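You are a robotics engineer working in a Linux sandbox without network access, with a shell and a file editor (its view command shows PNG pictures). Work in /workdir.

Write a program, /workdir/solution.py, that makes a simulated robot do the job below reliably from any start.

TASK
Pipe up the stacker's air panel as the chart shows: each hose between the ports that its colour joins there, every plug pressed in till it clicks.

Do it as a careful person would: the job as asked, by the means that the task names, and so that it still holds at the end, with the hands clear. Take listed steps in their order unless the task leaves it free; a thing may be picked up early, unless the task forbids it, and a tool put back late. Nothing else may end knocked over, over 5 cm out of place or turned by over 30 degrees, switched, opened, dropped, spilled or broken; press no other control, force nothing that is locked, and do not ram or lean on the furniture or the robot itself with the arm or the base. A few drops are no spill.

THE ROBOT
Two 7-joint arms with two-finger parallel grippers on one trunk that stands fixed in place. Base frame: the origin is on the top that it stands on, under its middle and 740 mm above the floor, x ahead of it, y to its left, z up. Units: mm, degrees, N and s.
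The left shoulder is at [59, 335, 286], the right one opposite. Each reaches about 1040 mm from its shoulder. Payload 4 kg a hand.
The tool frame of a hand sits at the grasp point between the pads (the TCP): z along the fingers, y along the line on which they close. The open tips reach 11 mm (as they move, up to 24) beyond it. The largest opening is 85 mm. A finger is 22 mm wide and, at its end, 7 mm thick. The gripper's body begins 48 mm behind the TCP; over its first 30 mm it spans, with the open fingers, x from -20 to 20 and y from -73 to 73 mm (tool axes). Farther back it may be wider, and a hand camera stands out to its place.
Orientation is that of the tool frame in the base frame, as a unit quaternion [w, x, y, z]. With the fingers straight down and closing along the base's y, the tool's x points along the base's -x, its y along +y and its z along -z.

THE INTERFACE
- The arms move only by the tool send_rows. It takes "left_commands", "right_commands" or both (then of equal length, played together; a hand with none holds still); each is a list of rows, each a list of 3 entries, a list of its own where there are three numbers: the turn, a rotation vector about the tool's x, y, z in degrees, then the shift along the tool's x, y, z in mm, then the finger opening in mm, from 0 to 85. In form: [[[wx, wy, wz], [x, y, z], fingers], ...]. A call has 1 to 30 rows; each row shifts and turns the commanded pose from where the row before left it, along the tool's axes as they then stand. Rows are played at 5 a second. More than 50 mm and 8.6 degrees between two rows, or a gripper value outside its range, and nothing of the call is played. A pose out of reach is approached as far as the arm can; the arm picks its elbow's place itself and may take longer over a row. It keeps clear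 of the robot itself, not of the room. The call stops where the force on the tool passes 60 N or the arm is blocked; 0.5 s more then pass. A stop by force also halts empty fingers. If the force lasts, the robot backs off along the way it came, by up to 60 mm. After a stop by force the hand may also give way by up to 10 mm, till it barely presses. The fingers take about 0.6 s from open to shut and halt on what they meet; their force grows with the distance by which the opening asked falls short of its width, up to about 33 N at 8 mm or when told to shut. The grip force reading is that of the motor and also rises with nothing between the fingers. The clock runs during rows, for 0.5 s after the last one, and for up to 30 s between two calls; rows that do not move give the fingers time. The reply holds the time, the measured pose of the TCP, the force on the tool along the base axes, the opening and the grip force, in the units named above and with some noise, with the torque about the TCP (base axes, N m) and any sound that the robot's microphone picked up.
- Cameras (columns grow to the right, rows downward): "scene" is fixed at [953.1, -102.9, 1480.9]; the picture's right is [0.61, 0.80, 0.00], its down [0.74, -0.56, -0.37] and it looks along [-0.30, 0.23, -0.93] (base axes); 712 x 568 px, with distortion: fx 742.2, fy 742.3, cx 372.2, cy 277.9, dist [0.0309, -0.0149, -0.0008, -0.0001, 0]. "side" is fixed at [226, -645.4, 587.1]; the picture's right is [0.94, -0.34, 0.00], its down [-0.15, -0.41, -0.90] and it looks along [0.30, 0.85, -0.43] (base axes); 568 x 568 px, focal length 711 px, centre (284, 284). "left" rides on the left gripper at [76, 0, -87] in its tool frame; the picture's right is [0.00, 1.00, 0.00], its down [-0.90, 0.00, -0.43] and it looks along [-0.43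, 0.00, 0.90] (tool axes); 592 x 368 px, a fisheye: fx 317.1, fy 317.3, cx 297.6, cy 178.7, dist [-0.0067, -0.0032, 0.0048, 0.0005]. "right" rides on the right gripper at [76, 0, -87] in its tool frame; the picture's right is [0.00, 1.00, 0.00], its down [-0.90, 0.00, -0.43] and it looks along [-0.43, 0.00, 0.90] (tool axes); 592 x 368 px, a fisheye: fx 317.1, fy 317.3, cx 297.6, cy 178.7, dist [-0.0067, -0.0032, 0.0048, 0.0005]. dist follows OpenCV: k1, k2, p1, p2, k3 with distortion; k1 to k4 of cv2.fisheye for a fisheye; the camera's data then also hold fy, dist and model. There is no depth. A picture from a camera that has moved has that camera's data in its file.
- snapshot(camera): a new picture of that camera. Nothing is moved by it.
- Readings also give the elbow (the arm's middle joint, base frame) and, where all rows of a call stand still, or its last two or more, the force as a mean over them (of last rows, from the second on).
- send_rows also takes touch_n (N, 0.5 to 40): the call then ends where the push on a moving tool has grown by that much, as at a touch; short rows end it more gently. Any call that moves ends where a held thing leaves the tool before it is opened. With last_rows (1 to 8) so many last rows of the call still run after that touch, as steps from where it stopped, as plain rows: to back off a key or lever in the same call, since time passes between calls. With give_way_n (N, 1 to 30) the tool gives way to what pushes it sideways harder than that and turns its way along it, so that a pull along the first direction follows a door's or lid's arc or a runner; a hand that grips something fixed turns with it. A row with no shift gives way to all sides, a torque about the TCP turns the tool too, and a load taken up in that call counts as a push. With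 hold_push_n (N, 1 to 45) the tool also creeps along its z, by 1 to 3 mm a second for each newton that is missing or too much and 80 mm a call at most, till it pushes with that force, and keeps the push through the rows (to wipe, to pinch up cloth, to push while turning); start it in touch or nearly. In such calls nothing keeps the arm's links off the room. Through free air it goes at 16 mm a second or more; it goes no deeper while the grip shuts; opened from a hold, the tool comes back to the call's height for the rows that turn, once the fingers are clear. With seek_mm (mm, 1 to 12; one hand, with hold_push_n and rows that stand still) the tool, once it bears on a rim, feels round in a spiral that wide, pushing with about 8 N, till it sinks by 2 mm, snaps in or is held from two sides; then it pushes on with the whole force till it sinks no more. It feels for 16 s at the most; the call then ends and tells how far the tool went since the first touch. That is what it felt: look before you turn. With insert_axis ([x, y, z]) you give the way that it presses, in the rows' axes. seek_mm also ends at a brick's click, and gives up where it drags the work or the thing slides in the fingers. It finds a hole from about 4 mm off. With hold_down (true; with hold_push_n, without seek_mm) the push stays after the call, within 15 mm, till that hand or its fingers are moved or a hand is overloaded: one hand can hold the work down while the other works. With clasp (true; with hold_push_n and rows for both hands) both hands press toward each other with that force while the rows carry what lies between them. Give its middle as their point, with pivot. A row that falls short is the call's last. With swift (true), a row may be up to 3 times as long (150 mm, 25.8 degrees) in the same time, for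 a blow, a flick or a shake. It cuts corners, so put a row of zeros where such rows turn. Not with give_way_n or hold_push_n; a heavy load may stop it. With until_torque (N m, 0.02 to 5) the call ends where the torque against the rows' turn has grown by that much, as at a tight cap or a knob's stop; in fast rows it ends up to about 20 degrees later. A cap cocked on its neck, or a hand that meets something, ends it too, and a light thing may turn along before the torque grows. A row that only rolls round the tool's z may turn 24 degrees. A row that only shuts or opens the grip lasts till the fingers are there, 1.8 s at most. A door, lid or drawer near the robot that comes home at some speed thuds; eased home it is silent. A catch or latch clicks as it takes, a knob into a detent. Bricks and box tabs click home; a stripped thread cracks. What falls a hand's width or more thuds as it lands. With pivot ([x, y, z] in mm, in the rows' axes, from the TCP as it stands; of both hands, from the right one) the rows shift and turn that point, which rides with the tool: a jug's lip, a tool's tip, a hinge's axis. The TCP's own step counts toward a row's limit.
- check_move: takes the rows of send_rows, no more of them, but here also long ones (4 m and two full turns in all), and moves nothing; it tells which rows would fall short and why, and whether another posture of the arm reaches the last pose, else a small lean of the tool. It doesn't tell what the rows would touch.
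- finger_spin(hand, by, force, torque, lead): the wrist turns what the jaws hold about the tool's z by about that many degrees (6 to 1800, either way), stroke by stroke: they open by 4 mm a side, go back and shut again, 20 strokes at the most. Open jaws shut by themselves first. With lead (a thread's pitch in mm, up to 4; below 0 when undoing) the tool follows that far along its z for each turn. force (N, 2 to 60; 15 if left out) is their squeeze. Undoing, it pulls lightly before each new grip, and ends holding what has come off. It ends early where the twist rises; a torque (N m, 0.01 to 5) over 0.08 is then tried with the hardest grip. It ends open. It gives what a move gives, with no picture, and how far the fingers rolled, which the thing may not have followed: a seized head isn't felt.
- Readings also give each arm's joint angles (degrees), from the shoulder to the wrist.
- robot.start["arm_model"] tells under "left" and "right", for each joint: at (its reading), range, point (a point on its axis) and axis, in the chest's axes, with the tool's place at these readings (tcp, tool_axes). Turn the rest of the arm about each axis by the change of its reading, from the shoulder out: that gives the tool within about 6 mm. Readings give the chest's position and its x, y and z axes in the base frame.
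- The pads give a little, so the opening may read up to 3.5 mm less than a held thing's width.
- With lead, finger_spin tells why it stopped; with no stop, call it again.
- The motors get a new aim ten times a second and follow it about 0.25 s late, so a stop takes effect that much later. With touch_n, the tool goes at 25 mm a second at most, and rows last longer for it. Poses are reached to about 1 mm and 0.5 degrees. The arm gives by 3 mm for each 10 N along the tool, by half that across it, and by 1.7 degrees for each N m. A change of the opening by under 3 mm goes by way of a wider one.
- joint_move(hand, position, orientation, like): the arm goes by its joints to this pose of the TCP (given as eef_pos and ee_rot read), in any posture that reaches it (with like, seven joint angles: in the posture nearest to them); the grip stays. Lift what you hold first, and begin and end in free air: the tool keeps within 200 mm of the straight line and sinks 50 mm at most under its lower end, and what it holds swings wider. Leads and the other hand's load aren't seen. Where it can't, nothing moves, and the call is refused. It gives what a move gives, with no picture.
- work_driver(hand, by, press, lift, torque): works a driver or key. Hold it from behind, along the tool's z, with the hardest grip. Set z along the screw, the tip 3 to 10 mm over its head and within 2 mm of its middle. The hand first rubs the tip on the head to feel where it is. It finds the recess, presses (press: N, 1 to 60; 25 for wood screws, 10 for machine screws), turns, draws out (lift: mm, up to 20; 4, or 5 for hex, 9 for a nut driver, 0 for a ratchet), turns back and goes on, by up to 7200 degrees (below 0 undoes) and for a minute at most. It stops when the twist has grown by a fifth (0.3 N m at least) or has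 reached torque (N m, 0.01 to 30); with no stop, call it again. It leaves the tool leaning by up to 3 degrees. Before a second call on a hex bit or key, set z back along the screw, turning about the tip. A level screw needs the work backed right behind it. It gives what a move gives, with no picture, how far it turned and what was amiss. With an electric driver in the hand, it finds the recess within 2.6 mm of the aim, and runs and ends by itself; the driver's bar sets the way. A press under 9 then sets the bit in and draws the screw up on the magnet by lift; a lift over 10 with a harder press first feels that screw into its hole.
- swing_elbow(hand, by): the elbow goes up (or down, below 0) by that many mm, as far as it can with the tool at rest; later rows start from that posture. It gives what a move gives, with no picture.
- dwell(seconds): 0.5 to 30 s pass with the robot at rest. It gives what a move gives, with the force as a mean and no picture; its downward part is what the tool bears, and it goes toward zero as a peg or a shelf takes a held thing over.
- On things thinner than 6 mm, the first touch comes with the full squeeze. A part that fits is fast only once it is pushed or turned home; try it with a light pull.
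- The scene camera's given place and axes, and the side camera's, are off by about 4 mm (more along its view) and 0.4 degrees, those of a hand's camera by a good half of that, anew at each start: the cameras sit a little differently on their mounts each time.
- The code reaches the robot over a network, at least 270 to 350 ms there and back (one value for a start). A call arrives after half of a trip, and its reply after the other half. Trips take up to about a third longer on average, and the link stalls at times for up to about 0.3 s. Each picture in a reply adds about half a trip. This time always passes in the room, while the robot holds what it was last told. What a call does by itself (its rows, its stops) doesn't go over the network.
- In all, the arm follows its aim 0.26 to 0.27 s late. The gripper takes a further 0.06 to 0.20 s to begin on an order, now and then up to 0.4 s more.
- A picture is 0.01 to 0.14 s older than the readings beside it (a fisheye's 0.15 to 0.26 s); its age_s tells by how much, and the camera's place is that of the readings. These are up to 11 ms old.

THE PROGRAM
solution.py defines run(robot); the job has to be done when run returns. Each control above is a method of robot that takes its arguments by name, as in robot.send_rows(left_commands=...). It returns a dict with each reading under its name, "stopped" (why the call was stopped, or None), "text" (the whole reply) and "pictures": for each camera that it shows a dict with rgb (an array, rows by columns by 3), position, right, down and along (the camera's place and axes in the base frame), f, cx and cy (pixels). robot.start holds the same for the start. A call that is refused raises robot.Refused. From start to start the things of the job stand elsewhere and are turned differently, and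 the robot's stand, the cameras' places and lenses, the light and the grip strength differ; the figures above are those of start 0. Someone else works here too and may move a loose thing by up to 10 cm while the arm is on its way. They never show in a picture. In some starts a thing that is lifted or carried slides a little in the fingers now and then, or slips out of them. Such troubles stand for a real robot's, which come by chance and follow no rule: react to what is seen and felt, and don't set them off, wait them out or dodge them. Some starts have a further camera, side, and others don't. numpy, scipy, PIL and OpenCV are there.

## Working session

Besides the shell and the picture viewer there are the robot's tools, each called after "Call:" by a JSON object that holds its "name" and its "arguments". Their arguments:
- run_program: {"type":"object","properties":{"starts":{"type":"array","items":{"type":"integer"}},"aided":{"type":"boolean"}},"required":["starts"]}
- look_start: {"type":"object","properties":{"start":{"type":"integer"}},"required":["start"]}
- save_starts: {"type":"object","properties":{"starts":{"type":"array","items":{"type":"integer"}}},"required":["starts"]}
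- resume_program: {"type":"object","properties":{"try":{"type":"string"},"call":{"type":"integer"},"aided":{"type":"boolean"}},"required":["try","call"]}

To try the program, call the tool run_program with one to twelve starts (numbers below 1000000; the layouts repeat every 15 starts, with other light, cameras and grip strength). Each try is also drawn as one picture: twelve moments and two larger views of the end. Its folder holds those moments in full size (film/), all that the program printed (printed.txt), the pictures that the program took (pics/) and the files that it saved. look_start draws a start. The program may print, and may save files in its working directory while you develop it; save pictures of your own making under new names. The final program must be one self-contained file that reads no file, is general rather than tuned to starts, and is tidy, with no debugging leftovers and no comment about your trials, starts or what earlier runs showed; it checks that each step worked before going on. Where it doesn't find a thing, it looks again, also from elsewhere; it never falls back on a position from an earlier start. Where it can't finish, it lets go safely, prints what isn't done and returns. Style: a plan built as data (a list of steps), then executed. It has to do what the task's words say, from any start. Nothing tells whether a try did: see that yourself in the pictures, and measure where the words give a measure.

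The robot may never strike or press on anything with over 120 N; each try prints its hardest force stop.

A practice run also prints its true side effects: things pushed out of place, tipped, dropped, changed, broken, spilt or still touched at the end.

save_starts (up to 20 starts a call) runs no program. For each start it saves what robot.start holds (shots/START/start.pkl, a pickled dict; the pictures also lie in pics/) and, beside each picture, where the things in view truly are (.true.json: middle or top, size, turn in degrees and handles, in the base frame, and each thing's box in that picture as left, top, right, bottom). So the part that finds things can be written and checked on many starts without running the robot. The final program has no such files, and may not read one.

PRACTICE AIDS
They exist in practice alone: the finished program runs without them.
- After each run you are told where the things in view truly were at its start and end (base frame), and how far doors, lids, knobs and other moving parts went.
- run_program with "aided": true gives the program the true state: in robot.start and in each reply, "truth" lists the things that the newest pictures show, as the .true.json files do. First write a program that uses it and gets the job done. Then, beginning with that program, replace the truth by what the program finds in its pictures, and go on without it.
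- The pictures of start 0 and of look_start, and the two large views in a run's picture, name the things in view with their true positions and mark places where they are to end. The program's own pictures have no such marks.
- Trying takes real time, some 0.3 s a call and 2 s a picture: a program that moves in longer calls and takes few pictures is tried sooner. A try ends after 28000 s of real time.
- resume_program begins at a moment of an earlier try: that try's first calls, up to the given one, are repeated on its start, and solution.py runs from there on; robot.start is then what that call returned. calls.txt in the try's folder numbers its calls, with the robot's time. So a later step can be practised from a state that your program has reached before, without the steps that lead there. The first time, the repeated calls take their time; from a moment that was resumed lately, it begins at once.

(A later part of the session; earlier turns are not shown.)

```bash
cd /workdir/dev; sed -n 238,428p src/70_plan.py
```

```text
        """The costs of bringing that partner to seat b, by (what is in the way, where it lands, hand, tilt, roll, new roll)."""
        share, out = np.array([0.2, 0.5, 0.8]), (b.middle - a.middle) * [1, 1, 0]
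        swing = wrap(bearing(out) - ROLLS[::2])[:, None]
        places = (ARCH_SPAN + share * (norm(out) - ARCH_SPAN))[:, None] * heading(ROLLS[::2, None] + share * swing)
        twist = wrap(ROLLS - ROLLS[:, None] - swing[..., None])
        passed = ROLLS[:, None] + np.multiply.outer(share ** HASTES[:, None], swing[..., None] + twist)
        _, station, landing, _, _ = np.indices(passed.shape, sparse=True)
        passed = np.rint(passed / ROLLS[1]).astype(int) % len(ROLLS)
        held = a.frames(ROLLS) * grip_pose(TILTS[:, None], grip_depth(a))
        costs = []
        for cloud in [Cloud(), *clouds]:
            height = max(130, cloud.hurdle(a.middle, b.middle) + HURDLE_GAPS[0])
            tools = held.shifted(places[:, :, None, None] + (height - a.middle[2]) * UP)
            cost = snag_cost(cloud.clearance(tools)) + [self.stretch_cost(hand, tools, 0) for hand in HANDS]
            costs.append(np.float32(cost.clip(0, 60))[:, landing, station, :, passed].max(1).min(0).transpose(0, 3, 4, 1, 2))
        strains = strain(swing[..., None], twist, wrap(ROLLS - ROLLS[::2, None] - 180)[..., None])
        return np.float32([costs[0] + strains[:, None, None]] + [cost - costs[0] for cost in costs[1:]])

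    def tables(self, hose, clouds):
        """By first port: the costs of seating the first plug, of taking, carrying and seating the second, and of waiting.

        They are kept while the hoses in the way stay as they are.
        """
        key = (hose.colour, len(self.shunned), *(cloud.arches.tobytes() for cloud in clouds))
        if key not in self.kept:
            self.kept[key] = {}
            for a, b in itertools.permutations(self.room.seated(hose.colour, port) for port in hose.ports):
                places = a.middle[:2] + ARCH_SPAN * heading(ROLLS)[:, None, :2]
                waiting = [25 * shortfall(norm(places - cloud.arches[:, :2]).min(-1), 130) for cloud in clouds]
                self.kept[key][a.port] = (
                    self.holds(a, Hose(a.colour, [a]), clouds), self.landed_costs(a, clouds), self.carry_costs(a, b, clouds),
                    self.holds(b, Hose(a.colour, [a, b]), clouds), np.array(waiting))

    def prospects(self, tables, present, coming):
        """By first port: the costs of the seating by (hand, tilt, roll), and of all the rest by where the other plug lands.

        Of what is in the way in the tables, some is present all along and some comes between the two plugs.
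        """
        result = {}
        for port, (first, *rest, waiting) in tables.items():
            take, carry, second = (np.tensordot([1, *np.add(present, coming)], table, 1) for table in rest)
            finish = (take[..., None] + carry + second[:, :, None]).min((1, 2, 3, 4)).clip(0, 100)
            result[port] = (np.tensordot([1, *present], first, 1),
                            at_angles(finish, ROLLS) + self.landing_costs(port) + np.dot(coming, waiting))
        return result

    def outlook(self, hose):
        """A hose's prospects as things stand now."""
        port, inner = self.pauses.get(hose.colour, (None, None))
        if inner is None:
            return self.prospects(self.tables(hose, [self.pilot.cloud]), [1], [0])
        prospects = self.prospects(self.tables(hose, [self.pilot.cloud, self.arch(inner)]), [1, 0], [0, 1])
        return {name: (first + 25 * (name != port), finish) for name, (first, finish) in prospects.items()}

    @staticmethod
    def seating_costs(prospects):
        """The cost of the whole hose by (first port, bend, hand, tilt, roll) of the first seating."""
        return np.array([[first + at_angles(finish, ROLLS + bend) for bend in BENDS] for first, finish in prospects.values()])

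    def pick_costs(self, hose):
        """The cost of picking a loose hose up, by (plug, bend, hand, tilt), and the best rolls by (plug, hand, tilt)."""
        costs, rolls = np.full((len(hose.plugs), 2, len(HANDS), len(TILTS)), BLOCKED), []
        for cost, plug in zip(costs, hose.plugs):
            holds = self.holds(plug, hose, [self.room.cloud(hose.colour)]).sum(0) + 20 * ramp(plug.match, 0.65, 0.4)
            cost[hose.side(plug)] = holds.min(-1)
            rolls.append(ROLLS[holds.argmin(-1)])
        return costs, rolls

    def burden_costs(self, hose, gone=()):
        """By plug, what the risk of a tangle adds to these costs: with hoses that aren't gone by then, or as it has tangled before."""
        last = self.staged[hose.colour][-1:] if self.tangles[hose.colour] else []
        risks = [self.room.burden(hose, plug, gone) + 0.5 * any(norm(plug.middle - place) < 25 for place in last) for plug in hose.plugs]
        return TANGLE_COST * np.reshape(risks, (-1, 1, 1, 1))

    def order(self):
        """The order in which the hoses are least in each other's way, as pairs of a colour and the plugs then seated.

        Of two hoses that cross, one may wait with its first plug seated till the other is in.
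        """
        hoses = self.room.hoses
        self.pilot.take_stock()
        arches = {colour: self.arch(colour) for colour in hoses}
        crossing = [(a, b) for a, b in itertools.permutations(hoses, 2) if arches[a].hurdle(*map(self.room.port, hoses[b].ports))]
        things, tables, picks = {}, {}, {}
        for colour, hose in hoses.items():
            things[colour] = {other: arches[other] for other in hoses if other != colour} | {
                port: self.half_arch(a, port) for a, b in crossing if b == colour for port in hoses[a].ports}
            tables[colour] = self.tables(hose, things[colour].values())
            picks[colour] = np.minimum(self.pick_costs(hose)[0], STAGING_COST + BLOCKED * (TILTS > TILTS[PICK_TILTS - 1]))

        def costs(colour, present, coming=()):
            prospects = self.prospects(tables[colour], *([int(name in names) for name in things[colour]] for names in (present, coming)))
            pick = (picks[colour] + self.burden_costs(hoses[colour], present)).min(0, initial=100)
            return dict(zip(prospects, (self.seating_costs(prospects) + pick[..., None]).min((1, 2, 3, 4))))

        @functools.cache
        def rest(done):
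            turns = [(min(costs(colour, done).values()), [(colour, 2)], {}) for colour in hoses if colour not in done]
            turns += [(cost + min(costs(b, done | {port}).values()) + PAUSE_COST, [(a, 1), (b, 2), (a, 2)], {a: (port, b)})
                      for a, b in crossing if not done & {a, b} for port, cost in costs(a, done, [b]).items()]
            plans = [(cost + after[0], steps + after[1], pauses | after[2]) for cost, steps, pauses in turns
                     for after in [rest(done | {colour for colour, _ in steps})]]
            return min(plans, key=lambda plan: plan[0], default=(0, [], {}))

        _, steps, self.pauses = rest(frozenset())
        return steps

    def complete(self, option):
        """Adds to a handling the postures from which the arm can do all of it, and the least cost of these."""
        hand, pilot, arm = option.hand, self.pilot, self.rig.arms[option.hand]
        tool = option.start * option.grip
        q = arm.postures(Pose.joined([tool]))[1]
        if not len(q):
            option.cost = BLOCKED
            return option
        if option.bend is not None:
            option.way, costs = self.lift_off(option, q)
        else:
            end, costs = pilot.trace(hand, q, [tool] + [pose * option.grip for pose in option.way])
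            leaving = self.ways_out(hand, end, option.way[-1] * option.grip, pilot.cloud)[1]
            costs += leaving.reshape(-1, len(q)).min(0) / 2
        stands, coming, tools = self.ways_out(hand, q, tool, self.room.cloud())
        option.stands = stands, np.resize(costs, len(coming)) + coming / 2 + BLOCKED * (coming >= BLOCKED), tools
        option.cost += (option.stands[1] + 0.2 * pilot.travel_time(hand, option.stands[0])).min()
        return option

    def flight_costs(self, work, q, arrivals, costs):
        """An estimate for flying a hanging hose from each of these postures to the best of those that have these costs."""
        costs = np.abs(q[:, None] - arrivals).max(-1) / 40 + 2 * (q[:, None, 5] * arrivals[:, 5] < 0) + costs
        nearest = np.argsort(costs)[:, :4]
        if not nearest.size:
            return np.full(len(q), BLOCKED)
        passed = self.rig.arms[work.hand].chain(line(q[:, None], arrivals[nearest], 9)[1:-1])[2]
        return (np.take_along_axis(costs, nearest, 1) + 6 * self.drape_cost(work, passed).max(0)).min(-1)

    def lift_off(self, work, q):
        """The best way up for a hose that is to be flown elsewhere, and the costs of it and of the flight from each of these postures."""
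        arrivals, (tops, costs) = self.over(work)[:2], self.hoists(work, work.start, False)
        ways = [([], np.full(len(q), BLOCKED))]
        for i, in cheapest(costs, 6):
            way = [work.start.shifted(20 * UP), tops[i]]
            end, strains = self.pilot.trace(work.hand, q, [pose * work.grip for pose in [work.start, *way]])
            ways.append((way, costs[i] + strains + self.flight_costs(work, end, *arrivals)))
        return min(ways, key=lambda found: found[1].min())

    def ways_out(self, hand, q, tool, cloud):
        """The postures out in the open to which these lead in a straight line, their costs and tool poses."""
        exits = list(self.pilot.exits(hand, tool, cloud))
        traced = [self.pilot.trace(hand, q, [tool, end]) for end, _ in exits]
        return (np.concatenate([ends for ends, _ in traced]),
                np.concatenate([strain + cost for (_, strain), (_, cost) in zip(traced, exits)]),
                Pose.joined([end for end, _ in exits for _ in q]))

    def over(self, work, end=None):
        """The postures from which a hanging hose can come straight down to its end or this one, their costs and tool poses."""
        end = end or work.end
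        q = self.rig.arms[work.hand].postures(Pose.joined([end * work.grip]))[1]
        if work.port:
            tops = end.shifted(np.array([[150], [220], [300], [370]]) * UP)
            costs = np.array([6, 0, 0, 0]) + 4 * self.load_cost(work, tops * work.grip)
        else:
            tops, costs = self.hoists(work, end, True)
        found = [(q[:0], np.zeros(0), (tops * work.grip)[:0])]
        for i, in cheapest(costs, 5 if len(q) else 0):
            postures, strains = self.pilot.trace(work.hand, q, [end * work.grip, tops[i] * work.grip])
            found.append((postures, strains + costs[i], Pose.joined([tops[i] * work.grip] * len(q))))
        postures, costs, tools = zip(*found)
        return np.concatenate(postures), np.concatenate(costs), Pose.joined(tools)

    def best(self, options, most):
        """The cheapest of the first few handlings once their postures are worked out, or None."""
        best = None
        for tried, option in enumerate(options):
            limit = BLOCKED if best is None else best.cost
            if best is not None and tried >= most:
                break
            if option.cost < limit - 1 and self.complete(option).cost < limit:
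                best = option
        return best

    def first_plug(self, hose, fussy):
        """How to seat one plug of a hose that lies loose; None if it can't be or, when fussy, is better laid out anew."""
        self.pilot.take_stock(carried=hose.colour)
        prospects = self.outlook(hose)
        (picks, rolls), burdens = self.pick_costs(hose), self.burden_costs(hose)
        seatings = self.seating_costs(prospects)
        costs = seatings + (picks + burdens - burdens.min())[:, None, ..., None]
        costs[costs > seatings[..., :PICK_TILTS, :].min() + (STAGING_COST if fussy else 60)] = BLOCKED

        def options():
```

```bash
cd /workdir/dev; cat s5.py; cat ops.py; cat lg.py; cat log.py
```

```text
from t32 import *
import re,ast
for f in sorted(sum([glob.glob(f'/workdir/runs/{r}_*/log.txt') for r in sys.argv[1:]],[])):
    run=f.split('/')[-2]; L=open(f).read().split('\n'); out=[]; col=None; P=None
    for i,l in enumerate(L):
        m=re.search(r'== fit (\w+)',l)
        if m: col=m.group(1)
        if 'press_in<seat_first' in l and 'true [' in l:
            T=ast.literal_eval(l.split('true ')[1].strip())
            if len(T)<2: out.append((col,None)); continue
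            out.append((col,T))
    V=load(run,lambda d:True) if False else None
    d=pickle.load(open(f'/workdir/runs/{run}/log.pkl','rb')) if False else None
    m=[l for l in L if 'panel' in l][:3]
    # panel pose from a logged view
    v=load(run,lambda d:d['n']>25 and d['n']<70)[0]; P=room_of(v).panel
    s=f"{run[1:].replace('start','')} {bearing(P.R[:,0]):4.0f} "
    for col,T in out[:5]:
        if T is None: s+=f'| {col[:3]} ? '; continue
        pts=[P.local(np.array(t[0],float)) for t in T]
        k=[min(PORTS,key=lambda n:norm(np.array(PORTS[n])+[0,0,11]-p)) for p in pts]; e=[norm(np.array(PORTS[n])+[0,0,11]-p) for n,p in zip(k,pts)]
        a=int(np.argmin(e)); r=pts[1-a]-pts[a]
        s+=f"| {col[:3]} {k[a]:4} az{bearing(r):4.0f} r{norm(r[:2]):3.0f} z{pts[1-a][2]:3.0f} t{T[1-a][2]:2} "
    print(s)
import sys,re
for run in sys.argv[1:]:
    print('=====',run); n=0; out=[]
    for l in open(f'/workdir/runs/{run}/log.txt'):
        m=re.match(r'\s+#(\d+)',l)
        if m: n=int(m.group(1))
        l=l.strip()
        if l.startswith('survey'): print(re.sub(r'\s+',' ',l)[:50])
        if l.startswith('order'): print(l)
        m=re.match(r'(first_plug|second_plug|staging|shifting) (\w+) (\w+) cost ([\d.]+) tilt (-?\d+) plug \[(.*?)\] x-from (-?\d+) (.*)',l)
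        if m:
            p=[round(float(x)) for x in m[6].split()]
            rest=re.sub(r' top \d+| bend 0.0|\.0','',m[8]) if m[1][1]!='t' and m[1]!='shifting' else ''
            out.append(f"\n#{n} {m[1][:3]} {m[2]}{'R' if m[3]=='right' else ''} c{float(m[4]):.0f} t{m[5]} {p if m[1]!='first_plug' else ''} {'f'+m[7] if m[1]=='second_plug' else ''} {rest}")
        elif re.match(r'(first_plug|second_plug|staging|shifting) None',l): out.append(' '+l[:3]+'None')
        elif l.startswith('turn'):
            m=re.match(r'turn (\w+) (\w+) from (-?\d+) bend (-?\d+) finish ([\d.]+)',l); out.append(f" turn({m[2]} {m[3]},b{m[4]},fin{float(m[5]):.0f})")
        elif l.startswith('!!'): out.append(f' !!#{n} '+l.split(': ',1)[-1][:45])
        elif ' snap' in l: out.append(' S')
        elif ' pop' in l: out.append(f' POP#{n}')
    print(''.join(out))
import sys,re
run=sys.argv[1]; a,b=int(sys.argv[2]),int(sys.argv[3]); n=0; full=len(sys.argv)>4
for l in open(f'/workdir/runs/{run}/log.txt'):
    m=re.match(r'\s+#(\d+)',l)
    if m: n=int(m.group(1))
    if a<=n<=b:
        l=re.sub(r' t=\d+ cpu \d+ real \d+| cpu \d+|\.0\b','',l.strip())
        l=re.sub(r'the force on the tool changed by as much.*','TOUCH',l); l=re.sub(r'it sank and bears.*','SANK',l)
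        l=re.sub(r'stopped.*: |; the commanded pose.*| \(the readings.*','',l); l=re.sub(r'\(look<|<fit|<execute','',l); l=re.sub(r'\s+',' ',l).replace('[ ','[').replace(' ]',']')
        if l.startswith('txt stops'): continue
        if not full:
            if l.startswith('route'): continue
            l=re.sub(r' q\[[^]]*\]','',l)
            if ' dq ' in l: l=re.sub(r' F\[[^]]*\]','',l)
        print(l[:230])


# ---- dev logging
import pickle, time, sys, traceback
np.set_printoptions(precision=1, suppress=True, linewidth=250)
_F=open('log.txt','w'); _print=print; _T0=time.time()
def L(*a): _print(*a,file=_F,flush=True)
def print(*a): _print(f'#{_S["n"]}',*a,flush=True); L('!!',*a)
_S={'n':0,'cpu':0,'col':None,'job':None}
_call=Rig.call; _move=Rig.move
def _c(self,control,**k):
    t=time.time(); cpu=time.process_time()-_S['cpu']
    if t-_T0>3900: raise TimeoutError('dev limit')
    try:
        r=_call(self,control,**k)
    except Refusal as e:
        h=k.get('hand','left'); L(f"   refused {str(e)[:20]} from {self.joints(h).round().astype(int)} to {np.round(k.get('like',[0])).astype(int)} w{self.width(h)} p{self.pose(h).p} -> {np.array(k.get('position',0))}"); raise
    finally:
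        _S['n']+=1; _S['cpu']=time.process_time()
    h=k.get('hand') or ('left' if 'left_commands' in k else 'right')
    n=self.now; ex=' '.join(f'{a[:5]}={b}' for a,b in k.items() if a in('touch_n','hold_push_n','seek_mm'))
    like=' dq %.0f'%np.abs(np.array(k['like'])-self.joints(h)).max() if 'like' in k else ' rows %d'%len(k.get(h+'_commands',[]))
    if 'like' in k and np.abs(np.array(k['like'])-self.joints(h)).max()>20: like+=f" like {np.round(k['like']).astype(int)}"
    L(f"   #{_S['n']} t={n['time']:.0f} cpu {cpu:.0f} real {time.time()-t:.0f} {h[0]}{like} {ex} p{self.pose(h).p} q{self.joints(h).round().astype(int)} F{self.force(h)} w{self.width(h)} {n.get('heard','')} {[v for a,v in n.items() if 'first touch' in a] or ''} {(r or '').split(': ',1)[-1][:70]}")
    for l in n['text'].split('\n'):
        if not l.startswith(('left_','right_','chest','time','heard','stopped')) and 'joints allow' not in l and 'first touch' not in l: L('      txt',l[:150])
    return r
def _m(self,hand,*goals,**k):
    r=_move(self,hand,*goals,**k); T=self.pose(hand)
    if norm(T.p-goals[-1].p)>1.5: L(f"      miss {T.p-goals[-1].p} {norm(turn_of(T.R.T@goals[-1].R)):.1f}deg")
    return r
def _true(T,col): return [t for t in T or [] if t['name']==f'{col} hose plug']
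def _l(self,camera):
    cpu=time.process_time()-_S['cpu']
    r=self.robot.snapshot(camera=camera); _S['n']+=1; _S['cpu']=time.process_time()
    picture=r['pictures'][camera]
    hand = (self.pose(camera), self.width(camera)) if camera in HANDS else ()
    v=View(picture, self.mounts[camera], *hand); v.n=_S['n']; v.truth=r.get('truth')
    who='<'.join(sys._getframe(i).f_code.co_name for i in (2,3,4) )
    P=dict(picture); P['rgb']=cv2.imencode('.png',picture['rgb'])[1]
    j=_S['job']; hold=j and j.holding and j.work or None
    state=j and dict(panel=j.room.panel and (j.room.panel.p,j.room.panel.R),chart=j.room.chart and (j.room.chart.p,j.room.chart.R),
        hoses={c:[(p.middle,p.axis,p.match,p.port) for p in h.plugs] for c,h in j.room.hoses.items()},grip=hold and (hold.grip.p,hold.grip.R),col=_S['col'])
    with open('log.pkl','ab') as f: pickle.dump(dict(n=_S['n'],cam=camera,who=who,pic=P,now={k:x for k,x in self.now.items() if k not in('pictures','arm_model','text','truth')},truth=r.get('truth'),err=self.mounts[camera].error.copy(),state=state),f)
    tp=_true(v.truth,_S['col'])
    L(f"   #{_S['n']} look {camera} ({who}) cpu {cpu:.0f} true",[(t['centre'],t['yaw'],t['tilt']) for t in tp])
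    if hold and tp:
        f=self.pose(hold.hand)*hold.grip.inverse(); t=min(tp,key=lambda t:norm(t['centre']-f.p))
        L(f"      in-hand err (n,y,a) {f.local(t['centre'])-[0,0,1.5]} tilt believed {angle_between(f.R[:,2],-UP):.0f} true {t['tilt']}")
    return v
Rig.call=_c; Rig.look=_l; Rig.move=_m
def _P(p): return f"{p.middle} ax{(p.axis*100).round().astype(int)} m{p.match:.2f} v{len(p.views)}{'f' if p.flat else ''}"
def _wrap(cls,name,before=None,after=None):
    f=getattr(cls,name)
    def g(self,*a,**k):
        if before: before(self,*a)
        r=f(self,*a,**k)
        if after: after(self,r,*a)
        return r
    setattr(cls,name,g)
def _opt(tag):
    def g(self,o,*a):
        if o is None: L(tag,None); return
        yaw=bearing(self.room.panel.R[:,0]); tilt=90-angle_between(o.grip.R[:,2],UP)
        L(f"{tag} {o.plug.colour} {o.hand} cost {o.cost:.1f} tilt {tilt:.0f} plug {self.room.panel.local(o.plug.middle)} x-from {wrap(bearing(o.start.R[:,0])-yaw):.0f}",
          f"-> {o.port} from {wrap(bearing(o.end.R[:,0])-yaw):.0f} bend {o.bend} top {max(w.p[2] for w in o.way):.0f} {angle_between(o.way[-1].R[:,2],-UP):.0f}deg" if o.port else f"grip {o.grip.p} back {o.back} top {o.way[-1].p-o.start.p} -> {self.room.panel.local(o.end.p)} dir {wrap(bearing(o.end.R[:,2])-yaw):.0f}")
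    return g
def _ref(self,r,hose,*a):
    tp=_true(self.views[-1].truth,hose.colour); out=[]
    for p in r:
        t=min(tp,key=lambda t:norm(t['centre']-p.middle),default=None)
        out.append(_P(p)+('' if t is None else f" err{p.at(1.5)-t['centre']} tilt {min(angle_between(p.axis,UP),angle_between(p.axis,-UP)):.0f}/{t['tilt']}"))
    L('   refresh',' | '.join(out))
_wrap(Job,'__init__',after=lambda s,r,*a:_S.update(job=s))
_wrap(Job,'fit',before=lambda s,c,n:(_S.update(col=c),L('== fit',c,n)))
_wrap(Scout,'refresh',after=_ref)
_wrap(Scout,'survey_ports',after=lambda s,r:L('survey',s.room.panel.p,bearing(s.room.panel.R[:,0]),s.rig.mounts[s.hand].error,[len(x[1]) for x in s.survey.sightings]))
_wrap(Scout,'find_hoses',after=lambda s,r:L('hoses',*[f"\n  {c} {[_P(p) for p in h.plugs]} under {set(dict(h.under))}" for c,h in s.room.hoses.items()]))
_wrap(Planner,'order',after=lambda s,r,*a:L('order',r,s.pauses))
for _n in('first_plug','second_plug','staging','shifting','pressing'): _wrap(Planner,_n,after=_opt(_n))
_wrap(Pilot,'route',after=lambda s,r,h,a,b,*x:L(f'      route cost {r[0]:.1f} direct time {np.abs(a-b).max()/19:.1f} stops {len(r[1])-2}') if r[0]>np.abs(a-b).max()/19+8 else 0)
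def _hang(self,p,col,held,*a):
    t=[t for t in _true(self.views[-1].truth,col) if norm(t['centre']-held)>20]
    L('   partner',p and f"{_P(p)} az {bearing(p.middle-held):.0f}",t and f"true rel {t[0]['centre']-held} az {bearing(t[0]['centre']-held):.0f}")
_wrap(Scout,'partner',after=_hang)
_wrap(Planner,'turn_to_land',after=lambda s,r,w,*a:L(f"   turn {r} {w.port} from {wrap(bearing(w.end.R[:,0])-bearing(s.room.panel.R[:,0])):.0f} bend {w.bend:.0f} finish {at_angles(w.prospects[w.port][1],bearing(w.end.R[:,0])+w.bend):.1f}"))
_wrap(Job,'push_home',before=lambda s,a,k:(s.rig.robot.start.get('truth') and s.scout.look(),L(f"   seat tool z {(a*s.work.grip).p}")))
_wrap(Rig,'weigh',after=lambda s,r,*a:L(f'   weigh {r:.2f}'))
_wrap(Room,'burden',after=lambda s,r,h,p,*a:r and not a and L(f'   burden {h.colour} {p.middle} {r:.2f}'))
_wrap(Job,'grip_higher',before=lambda s:L('   grip higher'))
_wrap(Scout,'check_ports',before=lambda s:L('== check'),after=lambda s,r:L('   checked',{c:len(h.seated) for c,h in s.room.hoses.items()}))
_run=run
def run(robot):
    try: _run(robot)
    finally:
        j=_S['job']
        if j.room.panel is not None: pickle.dump(dict(ports={p:j.room.port(p) for p in PORTS},sway={c:h.path for c,h in j.room.hoses.items()}),open('end.pkl','wb'))
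        _print(f"real {time.time()-_T0:.0f} s, cpu {time.process_time():.0f} s")
```

```bash
cd /workdir/dev; export OMP_NUM_THREADS=1 OPENBLAS_NUM_THREADS=1; python3 ops.py 018_start113 018_start116 018_start110 018_start125 018_start131 | cut -c1-260; timeout 200 python3 s5.py 018 2>&1 | cut -c1-250
```

```text
===== 018_start113
survey [657.2 317.2 0. ] 45.00060554952648 [ 1.2 -
order [('black', 1), ('red', 2), ('black', 2), ('green', 2), ('yellow', 2), ('blue', 2)] {'black': ('D', 'red')}
survey [657.5 317.4 0. ] 45.146944809725426 [-2.4 
 firNone
#18 sta black c22 t-15 [218, 152, 8]   !!#58 no free way for the left arm firNone
#66 sta black c38 t55 [-274, 79, 8]   !!#71 the fingers met something on their way to the
#75 fir black c15 t55   -> D from 120 bend -102 90deg turn(D 120,b-99,fin6) turn(D 120,b-101,fin6) S firNone
#101 sta red c113 t-45 [261, 15, 8]   !!#104 the red plug isn't where it was firNone
#108 sta red c112 t-45 [261, 15, 8]   !!#111 the red plug isn't where it was firNone
#115 sta red c119 t-30 [261, 15, 8]  
#132 fir red c21 t55   -> DOWN from -165 bend 102 91deg turn(DOWN -160,b87,fin4) turn(DOWN -155,b82,fin4) turn(DOWN -150,b78,fin4) turn(DOWN -150,b89,fin5) S
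#171 sec red c10 t55 [131, 88, 34] f180 -> C from 165 bend None 0deg S
#196 sec black c10 t55 [162, 26, 26] f90 -> UP from 180 bend None 0deg S
#218 fir greenR c20 t35   -> A from -135 bend -102 97deg !!#236 the right arm was stopped on its way: stopped
#242 fir greenR c19 t35   -> OUT from 150 bend 102 89deg !!#244 the green plug isn't where it was
#247 fir greenR c26 t35   -> OUT from 150 bend 102 89deg !!#249 the green plug isn't where it was
#252 fir greenR c29 t35   -> A from -135 bend -102 90deg
#252 sta green c13 t-15 [-262, 136, 8]  
#268 fir green c15 t55   -> A from -135 bend -102 89deg turn(A -130,b-96,fin1) turn(A -130,b-95,fin1) turn(A -130,b-97,fin2) S
#300 sec green c6 t55 [-88, 46, 34] f-120 -> OUT from -150 bend None 0deg S
#328 fir yellow c38 t45   -> IN from -150 bend 102 63deg !!#332 the fingers met something on their way to the
#338 fir yellow c36 t45   -> IN from -150 bend 102 89deg !!#345 the fingers met something on their way to the
#351 fir yellow c39 t35   -> IN from -150 bend 102 96deg
#351 sta yellow c34 t55 [-304, 237, 10]  
#367 fir yellow c33 t55   -> IN from -150 bend 102 89deg !!#372 the fingers met something on their way to the
#376 fir yellow c36 t55   -> IN from 45 bend -102 91deg !!#380 the fingers met something on their way to the
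#386 fir yellow c37 t35   -> IN from -150 bend 102 89deg
#386 sta yellow c36 t35 [-254, 226, 8]   !!#393 the fingers met something on their way to the
#399 fir yellow c38 t35   -> IN from -150 bend 102 95deg
#399 sta yellow c36 t15 [-253, 228, 9]  
#413 fir yellow c26 t45   -> IN from -150 bend 102 27deg turn(IN -150,b102,fin20) !!#436 the other end of the yellow hose doesn't hang
#447 fir blue c9 t55   -> P from 135 bend 102 90deg turn(P 135,b103,fin1) turn(P 135,b103,fin1) S
#475 sec blue c3 t55 [-127, -64, 26] f-150 -> AIR from 165 bend None 0deg S
#496 fir yellow c49 t55   -> IN from 45 bend -102 90deg turn(IN 50,b-97,fin27) turn(IN 55,b-102,fin27) turn(IN 60,b-106,fin27) turn(IN 50,b-96,fin27) turn(IN 50,b-97,fin27) S
#540 sec yellow c69 t55 [-104, 111, 34] f-150 -> B from -120 bend None 0deg !!#545 the fingers met something on their way to the
#551 sec yellow c76 t55 [-104, 111, 34] f-150 -> B from -120 bend None 0deg !!#556 the fingers met something on their way to the secNone
#563 shi yellow c40 t15 [-105, 111, 34]   secNone
#576 shi yellow c39 t15 [-116, 115, 34]  
#592 sec yellow c337 t75 [-113, 120, 34] f-105 -> B from -90 bend None 0deg !!#595 the hand met something on its way to the yell secNone
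#597 shi yellow c40 t15 [-114, 121, 34]   !!#605 the fingers closed to 0 mm, not on the yellow secNone
#615 shi yellow c51 t35 [-114, 124, 34]  
===== 018_start116
survey [621.6 353.6 0. ] 45.04612341539657 [ 2.3 0
order [('black', 1), ('red', 2), ('black', 2), ('yellow', 2), ('green', 2), ('blue', 2)] {'black': ('D', 'red')}
 firNone
#20 sta black c29 t-15 [218, 215, 8]  
#39 fir black c10 t55   -> D from 120 bend -102 45deg turn(D -170,b-173,fin5) turn(D -170,b-169,fin6) S firNone
#79 sta red c32 t-45 [280, -28, 8]  
#101 fir red c21 t45   -> DOWN from -120 bend -102 26deg turn(DOWN -150,b-76,fin14) turn(DOWN -150,b-77,fin15) turn(DOWN -150,b-74,fin14) S
#139 sec red c11 t45 [54, 195, 35] f45 -> C from 135 bend None 0deg S
#158 sec black c13 t55 [156, 27, 26] f75 -> UP from 105 bend None 0deg S
#182 fir yellow c10 t55   -> IN from -150 bend 102 90deg turn(IN -150,b106,fin2) turn(IN -150,b105,fin1) S
#206 sec yellow c2 t55 [-106, 96, 34] f-150 -> B from -150 bend None 0deg S
#226 fir green c25 t55   -> A from -120 bend -102 92deg turn(A -120,b-102,fin5) !!#254 the other end of the green hose doesn't hang  firNone
#267 sta green c26 t15 [-306, 70, 8]  
#287 fir green c23 t45   -> A from -120 bend -102 59deg turn(A -140,b-85,fin3) turn(A -145,b-80,fin3) turn(A -145,b-78,fin4) turn(A -145,b-80,fin3) S
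#326 sec green c90 t65 [-96, 36, 34] f151 -> OUT from 90 bend None 0deg !!#335 the fingers closed to 0 mm, not on the green  secNone
#362 shi green c10 t35 [-86, 34, 34]  
#377 sec green c20 t55 [-97, 51, 34] f-150 -> OUT from 90 bend None 0deg !!#388 the fingers closed to 0 mm, not on the green  secNone
#406 shi green c38 t55 [16, 94, 20]   !!#414 carrying the green plug failed: stopped in ro secNone
#438 shi green c36 t55 [2, 88, 22]  
#463 sec green c20 t45 [-130, 30, 34] f157 -> OUT from 60 bend None 0deg !!#469 the fingers met something on their way to the
#479 sec green c26 t45 [-131, 29, 32] f173 -> OUT from 60 bend None 0deg S
#502 fir blue c9 t55   -> AIR from -165 bend 102 90deg turn(AIR -165,b114,fin1) turn(AIR -165,b124,fin2) S
#544 sec blue c3 t55 [-138, -53, 34] f-150 -> P from -105 bend None 0deg S
===== 018_start110
survey [657.1 319.8 0. ] 44.979343918287924 [-0.3 
order [('black', 1), ('red', 2), ('black', 2), ('yellow', 2), ('green', 2), ('blue', 2)] {'black': ('D', 'red')}
survey [656.7 319.5 0. ] 44.775225611655266 [ 1. 1
 firNone
#19 sta black c24 t-15 [233, 58, 8]  
#35 fir black c14 t45   -> D from 120 bend -102 58deg turn(D 120,b-96,fin6) turn(D 120,b-96,fin6) S firNone
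#61 sta red c46 t-45 [236, -33, 8]  
#82 fir red c14 t35   -> DOWN from -165 bend 102 27deg turn(DOWN -165,b101,fin6) turn(DOWN -165,b101,fin5) S
#110 sec red c11 t55 [131, 86, 34] f-165 -> C from 165 bend None 0deg S
#130 sec black c12 t55 [161, 26, 24] f75 -> UP from -165 bend None 0deg S
#161 fir yellowR c11 t55   -> IN from -150 bend 102 90deg turn(IN -150,b100,fin2) turn(IN -150,b102,fin2) S
#198 sec yellow c2 t55 [-111, 100, 33] f-150 -> B from -135 bend None 0deg !!#203 the yellow plug isn't where it was
#215 sec yellow c4 t55 [-126, 101, 35] f-135 -> B from -135 bend None 0deg S
#234 fir green c33 t55   -> A from -120 bend -102 89deg !!#234 no free way for the left arm
#235 fir green c40 t55   -> A from -120 bend -102 89deg !!#235 no free way for the left arm firNone
#236 sta green c83 t15 [-324, 63, 8]  
#254 fir green c33 t55   -> A from -120 bend -102 58deg turn(A -125,b-98,fin4) turn(A -135,b-91,fin3) turn(A -130,b-97,fin4) turn(A -130,b-87,fin9) S
#296 sec green c23 t55 [-105, 41, 35] f165 -> OUT from 75 bend None 0deg S
#320 fir blue c11 t55   -> P from 165 bend 102 91deg turn(P 165,b102,fin3) !!#344 the other end of the blue hose doesn't hang f
#356 fir blue c23 t55   -> P from -150 bend -102 90deg turn(P -155,b-104,fin7) turn(P -155,b-99,fin6) turn(P -170,b-85,fin4) turn(P -170,b-87,fin5) S
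#392 sec blue c4 t55 [-103, 72, 35] f-165 -> AIR from -135 bend None 0deg S !!#416 !! All hoses are in.
===== 018_start125
survey [655.9 318.5 0. ] 45.25855552130131 [ 0.5 -
order [('black', 1), ('red', 2), ('black', 2), ('yellow', 2), ('green', 2), ('blue', 2)] {'black': ('D', 'red')}
survey [657.3 318.5 0. ] 45.169590916737924 [-0.2 
 firNone
#29 sta black c28 t-30 [232, 57, 8]  
#45 fir black c15 t45   -> D from 120 bend -102 59deg turn(D 120,b-99,fin6) turn(D 120,b-97,fin6) S firNone
#72 sta red c50 t-30 [235, -34, 8]  
#91 fir red c11 t55   -> DOWN from -165 bend 102 45deg turn(DOWN 140,b158,fin4) turn(DOWN 140,b162,fin5) S
#127 sec red c11 t65 [137, 88, 36] f-165 -> C from 180 bend None 0deg S
#144 sec black c12 t55 [155, 26, 26] f75 -> UP from -165 bend None 0deg S
#168 fir yellowR c11 t55   -> IN from -150 bend 102 90deg turn(IN -150,b107,fin2) turn(IN -150,b110,fin2) S
#204 sec yellow c3 t55 [-100, 99, 34] f-150 -> B from -150 bend None 0deg !!#212 the fingers closed to 0 mm, not on the yellow
#219 sec yellow c13 t65 [-137, 120, 33] f-92 -> B from -120 bend None 0deg S
#242 fir green c36 t55   -> A from -120 bend -102 88deg !!#242 no free way for the left arm
#243 fir green c32 t55   -> A from -120 bend -102 90deg turn(A -135,b-88,fin6) turn(A -135,b-89,fin6) turn(A -135,b-88,fin7) S
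#276 sec green c70 t75 [-98, 33, 34] f-90 -> OUT from 105 bend None 0deg !!#284 the fingers met something on their way to the
#296 sec green c35 t65 [-96, 38, 34] f-165 -> OUT from 90 bend None 0deg !!#304 carrying the green plug failed: stopped in ro
#316 sec green c22 t65 [-83, 37, 36] f-149 -> OUT from 120 bend None 0deg !!#323 the fingers met something on their way to the
#331 sec green c82 t65 [-71, 50, 31] f-164 -> OUT from 150 bend None 0deg S
#358 fir blue c11 t45   -> AIR from -165 bend 102 58deg turn(AIR -165,b108,fin3) turn(AIR -165,b107,fin3) S
#384 sec blue c6 t65 [-126, -65, 25] f-165 -> P from -105 bend None 0deg S !!#406 !! All hoses are in.
===== 018_start131
survey [623.5 355.1 0. ] 45.08149637976169 [-1.6 0
order [('black', 1), ('red', 2), ('black', 2), ('yellow', 2), ('green', 2), ('blue', 2)] {'black': ('D', 'red')}
 firNone
#20 sta black c32 t-15 [213, 166, 8]  
#39 fir black c11 t45   -> D from 120 bend -102 27deg turn(D 120,b-101,fin5) turn(D 120,b-101,fin5) !!#80 the black plug isn't in D firNone
#82 sta black c19 t-30 [168, -16, 8]  
#99 fir black c14 t45   -> D from 120 bend -102 0deg turn(D 120,b-104,fin5) turn(D 120,b-104,fin5) S firNone
#136 sta red c62 t-45 [280, -27, 8]  
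#156 fir red c11 t35   -> DOWN from -165 bend 102 23deg turn(DOWN 150,b148,fin4) turn(DOWN 150,b146,fin4) turn(DOWN 150,b147,fin4) S
#199 sec red c8 t55 [133, 84, 35] f-180 -> C from 150 bend None 0deg S
#225 sec black c12 t55 [157, 18, 25] f75 -> UP from -165 bend None 0deg S
#246 fir yellow c10 t55   -> IN from -150 bend 102 90deg turn(IN -145,b98,fin1) turn(IN -140,b92,fin2) turn(IN -135,b89,fin1) turn(IN -135,b101,fin4) S
#283 sec yellow c2 t55 [-95, 109, 34] f-105 -> B from -120 bend None 0deg S
#302 fir green c27 t45   -> A from -120 bend -102 98deg turn(A -120,b-102,fin5) !!#330 the other end of the green hose doesn't hang 
#343 fir green c21 t55   -> A from -120 bend -102 58deg turn(A -140,b94,fin20) turn(A -140,b96,fin21) turn(A -160,b113,fin20) turn(A -160,b103,fin25) S
#381 sec green c50 t65 [-7, -64, 27] f-165 -> OUT from 45 bend None 0deg S
#408 fir blue c8 t45   -> AIR from -165 bend 102 27deg turn(AIR -165,b110,fin1) turn(AIR -165,b105,fin1) S
#434 sec blue c3 t55 [-130, -67, 27] f-150 -> P from -105 bend None 0deg S !!#458 !! All hoses are in.
18_105   45 | bla D    az  19 r 69 z 24 t 6 | red DOWN az -53 r 72 z 32 t 5 | gre A    az 129 r 73 z 32 t 3 | yel IN   az -51 r 74 z 32 t 6 | blu AIR  az -63 r 77 z 24 t 9 
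18_106   45 | bla D    az  17 r 70 z 24 t 3 | red DOWN az -48 r 76 z 32 t 4 | gre A    az 133 r 73 z 32 t 1 | yel IN   az -49 r 76 z 32 t 7 | blu AIR  az -61 r 79 z 24 t 5 
18_109   45 | bla D    az-118 r 64 z 32 t 9 | red DOWN az -68 r 56 z 32 t11 | yel IN   az -44 r 68 z 32 t 6 | gre A    az 139 r 53 z 32 t 7 | blu P    az -94 r 71 z 24 t 3 
18_110   45 | bla D    az  23 r 74 z 24 t 3 | red DOWN az -62 r 72 z 32 t 4 | yel IN   az -50 r 68 z 32 t 5 | gre A    az 145 r 73 z 32 t 6 | blu P    az 100 r 75 z 32 t 7 
18_111   45 | bla D    az  22 r 74 z 24 t 5 | red DOWN az -76 r 81 z 32 t 6 | yel IN   az -42 r 65 z 32 t11 | gre A    az 133 r 64 z 32 t 7 | blu P    az-124 r 76 z 24 t 2 
18_112   45 | bla D    az  35 r 77 z 24 t 1 | red DOWN az -50 r 69 z 32 t 6 | yel IN   az -47 r 71 z 32 t 5 | gre A    az 138 r 76 z 32 t 1 | blu AIR  az -82 r 77 z 24 t 8 
18_113   45 | bla D    az  20 r 77 z 24 t 2 | red DOWN az -59 r 72 z 32 t 8 | gre A    az 133 r 61 z 32 t 6 | blu P    az-120 r 73 z 24 t 3 | yel IN   az -37 r 65 z 32 t 8 
18_115   45 | bla D    az  24 r 70 z 24 t 4 | red DOWN az 136 r 74 z 32 t 5 | yel IN   az -40 r 72 z 32 t 7 | gre A    az 133 r 73 z 32 t 1 | blu AIR  az -52 r 84 z 24 t 8 
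18_116   45 | bla D    az  23 r 70 z 24 t 6 | red DOWN az 134 r 61 z 32 t 7 | yel IN   az -47 r 73 z 32 t 7 | gre A    az 146 r 62 z 32 t10 | blu AIR  az -58 r 63 z 32 t10 
18_117   45 | bla D    az  20 r 77 z 24 t 2 | red DOWN az 138 r 77 z 32 t 6 | yel IN   az -46 r 69 z 32 t 7 | gre A    az 134 r 74 z 32 t 1 | blu P    az-124 r 76 z 24 t 3 
18_125   45 | bla D    az  23 r 70 z 24 t 4 | red DOWN az -55 r 73 z 32 t 5 | yel IN   az -44 r 73 z 32 t 3 | gre A    az 148 r 62 z 32 t 9 | blu AIR  az -57 r 80 z 24 t 8 
18_131   45 | bla D    az  17 r 71 z 24 t 0 | red DOWN az -61 r 75 z 32 t 8 | yel IN   az -35 r 73 z 32 t 6 | gre A    az -60 r 75 z 24 t 4 | blu AIR  az -60 r 78 z 24 t 4 
```

```bash
cd /workdir/dev; export OMP_NUM_THREADS=1 OPENBLAS_NUM_THREADS=1; for r in $(ls ../runs | grep "^01[678]_"); do [ -f ../runs/$r/log.txt ] && python3 ops.py $r > /tmp/o.txt && echo "$r L$(( ${r#*start} % 15 )) $(grep ^order /tmp/o.txt | sed "s/[(')]//g; s/order//; s/, //g; s/{.*//") :: $(grep -E " (sec|shi) (green|yellow)" /tmp/o.txt | sed -E 's/^#[0-9]+ //; s/ bend None 0deg//; s/the fingers //; s/on their way to the//;s/ green/ g/; s/ yellow/ y/; s/#[0-9]+//g' | cut -c1-75| head -5 | tr '\n' '|')"; done | cut -c1-400
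```

```text
016_start75 L0  [black1red2black2yellow2green2blue2]  :: sec y c3 t55 [-99, 92, 35] f-150 -> B from -165 S|sec g c16 t65 [-83, 52, 35] f-165 -> OUT from 105 S|shi y c56 t35 [-132, 26, 32]   POP|sec y c31 t35 [-212, 75, 17] f154 -> B from -120 S secNone|
016_start76 L1  [black1red2black2green2yellow2blue2]  :: sec g c3 t55 [-93, 57, 36] f-150 -> OUT from -150 S|sec y c17 t55 [-115, 97, 35] f-135 -> B from -105 S|
016_start77 L2  [green2yellow2blue2black2red2]  :: sec g c2 t55 [-104, 96, 35] f-75 -> A from -30 S firNone|sec y c16 t45 [-57, -64, 26] f-15 -> IN from -90 S|
016_start78 L3  [green2yellow2blue2black2red2]  :: sec g c3 t55 [-114, 94, 34] f-60 -> A from -15 S firNone|
016_start79 L4  [black1red2black2yellow2green2blue2]  :: sec y c8 t55 [-48, -64, 26] f180 -> IN from 60 S|sec g c14 t65 [-93, 50, 34] f180 -> OUT from 90 S|
016_start80 L5  [black1red2black2yellow2green2blue2]  :: sec y c2 t55 [-101, 104, 36] f-105 -> B from -135 S|sec g c13 t55 [-90, 54, 36] f-165 -> OUT from 90 S|
016_start82 L7  :: 
016_start83 L8  [black1red2black2yellow2green2blue2]  :: sec y c2 t55 [-118, 82, 35] f-150 -> B from -135 S|sec g c14 t65 [-83, 57, 34] f-165 -> OUT from 90 S|
016_start85 L10  [black1red2black2yellow2green2blue2]  :: sec y c2 t55 [-106, 98, 37] f-150 -> B from -150 S|sec g c42 t75 [-91, 41, 33] f-104 -> OUT from 105 !! met something |sec g c46 t75 [-90, 40, 33] f-90 -> OUT from 105 !! met something |sec g c58 t65 [-88, 41, 34] f134 -> OUT from 90|shi g c10 t55 [-88, 41, 34]  |
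016_start86 L11  [black1red2black2green2yellow2blue2]  :: sec g c27 t55 [-66, -66, 26] f165 -> OUT from 75 !! closed to 0 mm, not on |sec g c545 t65 [-51, -38, 34] f-104 -> OUT from 135 S|sec y c22 t75 [-104, 116, 34] f-104 -> B from -90 S|
016_start87 L12  [black1red2black2yellow2green2blue2]  :: sec y c3 t55 [-105, 95, 34] f-150 -> B from -135 !! closed to 0 mm, not on |sec y c24 t35 [-243, 168, 12] f150 -> B from -135 S|sec g c12 t55 [-82, 58, 34] f-180 -> OUT from 75 S|
016_start89 L14  [green2yellow2blue2black2red2]  :: sec g c12 t45 [-142, 98, 32] f-123 -> A from -75 S !! no loose y plug can b|
017_start100 L10  [black1red2black2yellow2green2blue2]  :: sec y c3 t55 [-108, 102, 33] f-150 -> B from -150 S|sec g c15 t65 [-82, 65, 34] f-165 -> OUT from 105 !! carrying the green plu|sec g c16 t55 [-82, 65, 34] f180 -> OUT from 75 !! carrying the green plug |sec g c24 t65 [-82, 66, 34] f-150 -> OUT from 90 !! carrying the green plug|sec g c30 t55 [-82, 66, 34] f-165 -> OUT from 120 !! carrying
017_start101 L11  [black1red2black2yellow2green2blue2]  :: sec y c2 t55 [-113, 92, 35] f-150 -> B from -135 S|sec g c25 t45 [-95, -31, 34] f-90 -> OUT from 60 !! carrying the green plug|sec g c29 t45 [-94, -31, 33] f-95 -> OUT from 90 !! closed to 0 mm, not on |shi g c19 t35 [-102, -31, 33]  |
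017_start103 L13  [green2yellow2blue2black2red2]  :: sec g c2 t55 [-78, 93, 35] f-59 -> A from -45 S|sec y c20 t45 [-49, -64, 26] f-15 -> IN from -105 S|
017_start104 L14  [yellow2green2blue2black2red2]  :: sec y c8 t65 [-93, 122, 37] f-90 -> B from -105 S|sec g c17 t55 [2, -42, 34] f-135 -> OUT from 0 S|
017_start119 L14  [green2yellow2blue2black2red2]  :: sec g c2 t55 [-105, 94, 34] f-59 -> A from -15 S firNone|sec y c35 t45 [-46, -66, 26] f-15 -> IN from -120 S !! !! All hoses are in.|
017_start90 L0  [black1red2black2yellow2green2blue2]  :: sec y c2 t55 [-104, 97, 35] f-150 -> B from -150 S|sec g c21 t65 [-86, 55, 34] f-150 -> OUT from 120 S|
017_start92 L2  [green2yellow2blue2black2red2]  :: sec g c3 t55 [-74, 104, 34] f-29 -> A from -15 S firNone|sec y c20 t45 [-50, -64, 26] f-15 -> IN from -105 S|
017_start93 L3  [green2yellow2blue2black2red2]  :: sec g c2 t55 [-82, 103, 35] f-44 -> A from -15 S firNone|sec y c22 t45 [-48, -64, 26] f-15 -> IN from -105 S|
017_start95 L5  [black1red2black2yellow2green2blue2]  :: sec y c2 t55 [-107, 100, 34] f-150 -> B from -150 !! closed to 0 mm, not on|sec y c15 t65 [-103, 122, 33] f-89 -> B from -120 S|sec g c18 t65 [-111, 59, 32] f-165 -> OUT from 105 !! closed to 5 mm, not o|
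017_start96 L6  [black1red2black2yellow2green2blue2]  :: sec y c2 t55 [-105, 100, 34] f-150 -> B from -150 S|sec g c13 t65 [-90, 55, 35] f-165 -> OUT from 105 S|
017_start97 L7  [black1red2black2yellow2green2blue2]  :: sec y c10 t65 [-110, 122, 34] f-91 -> B from -120 S|sec g c41 t55 [-96, 44, 34] f150 -> OUT from 75 S|
017_start98 L8  [black1red2black2green2yellow2blue2]  :: sec g c4 t55 [-93, 47, 35] f75 -> OUT from 60 S|sec y c22 t65 [-112, 98, 35] f-120 -> B from -105 S|
018_start105 L0  [black1red2black2green2yellow2blue2]  :: sec g c3 t55 [-92, 56, 35] f-150 -> OUT from -150 S|sec y c15 t55 [-108, 91, 34] f-150 -> B from -105 S|
018_start106 L1  [black1red2black2green2yellow2blue2]  :: sec g c2 t55 [-95, 54, 35] f-150 -> OUT from -150 S|sec y c15 t65 [-106, 93, 35] f-135 -> B from -90 S|
018_start109 L4  [black1red2black2yellow2green2blue2]  :: sec y c2 t55 [-105, 105, 33] f-105 -> B from -135 S|shi g c13 t55 [-85, 35, 34]  |sec g c15 t65 [-99, 52, 35] f-180 -> OUT from 105 S|
018_start110 L5  [black1red2black2yellow2green2blue2]  :: sec y c2 t55 [-111, 100, 33] f-150 -> B from -135 !! the yellow plug isn't |sec y c4 t55 [-126, 101, 35] f-135 -> B from -135 S|sec g c23 t55 [-105, 41, 35] f165 -> OUT from 75 S|
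018_start111 L6  [black1red2black2yellow2green2blue2]  :: sec y c2 t55 [-106, 107, 34] f-150 -> B from -150 S|sec g c12 t65 [-89, 46, 34] f180 -> OUT from 90 S|
018_start112 L7  [black1red2black2yellow2green2blue2]  :: sec y c3 t55 [-107, 100, 34] f-150 -> B from -135 !! the yellow plug isn't |sec y c3 t55 [-110, 98, 36] f-105 -> B from -120 S|sec g c16 t65 [-102, 53, 36] f-180 -> OUT from 90 S|
018_start113 L8  [black1red2black2green2yellow2blue2]  :: sec g c6 t55 [-88, 46, 34] f-120 -> OUT from -150 S|sec y c69 t55 [-104, 111, 34] f-150 -> B from -120 !! met something |sec y c76 t55 [-104, 111, 34] f-150 -> B from -120 !! met something  secNon|shi y c40 t15 [-105, 111, 34]   secNone|shi y c39 t15 [-116, 115, 34]  |
018_start115 L10  [black1red2black2yellow2green2blue2]  :: sec y c3 t55 [-97, 105, 36] f-150 -> B from -150 S|sec g c13 t65 [-94, 53, 34] f180 -> OUT from 90 S|
018_start116 L11  [black1red2black2yellow2green2blue2]  :: sec y c2 t55 [-106, 96, 34] f-150 -> B from -150 S|sec g c90 t65 [-96, 36, 34] f151 -> OUT from 90 !! closed to 0 mm, not on t|shi g c10 t35 [-86, 34, 34]  |sec g c20 t55 [-97, 51, 34] f-150 -> OUT from 90 !! closed to 0 mm, not on |shi g c38 t55 [16, 94, 20]   !! carrying the green plug failed: stopped in |
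018_start117 L12  [black1red2black2yellow2green2blue2]  :: sec y c3 t55 [-106, 102, 33] f-150 -> B from -150 S|sec g c12 t65 [-96, 52, 36] f-165 -> OUT from 105 S|
018_start125 L5  [black1red2black2yellow2green2blue2]  :: sec y c3 t55 [-100, 99, 34] f-150 -> B from -150 !! closed to 0 mm, not on |sec y c13 t65 [-137, 120, 33] f-92 -> B from -120 S|sec g c70 t75 [-98, 33, 34] f-90 -> OUT from 105 !! met something |sec g c35 t65 [-96, 38, 34] f-165 -> OUT from 90 !! carrying the green plug|sec g c22 t65 [-83, 37, 36] f-149 -> OUT from 120 !! met something |
018_start131 L11  [black1red2black2yellow2green2blue2]  :: sec y c2 t55 [-95, 109, 34] f-105 -> B from -120 S|sec g c50 t65 [-7, -64, 27] f-165 -> OUT from 45 S|
```

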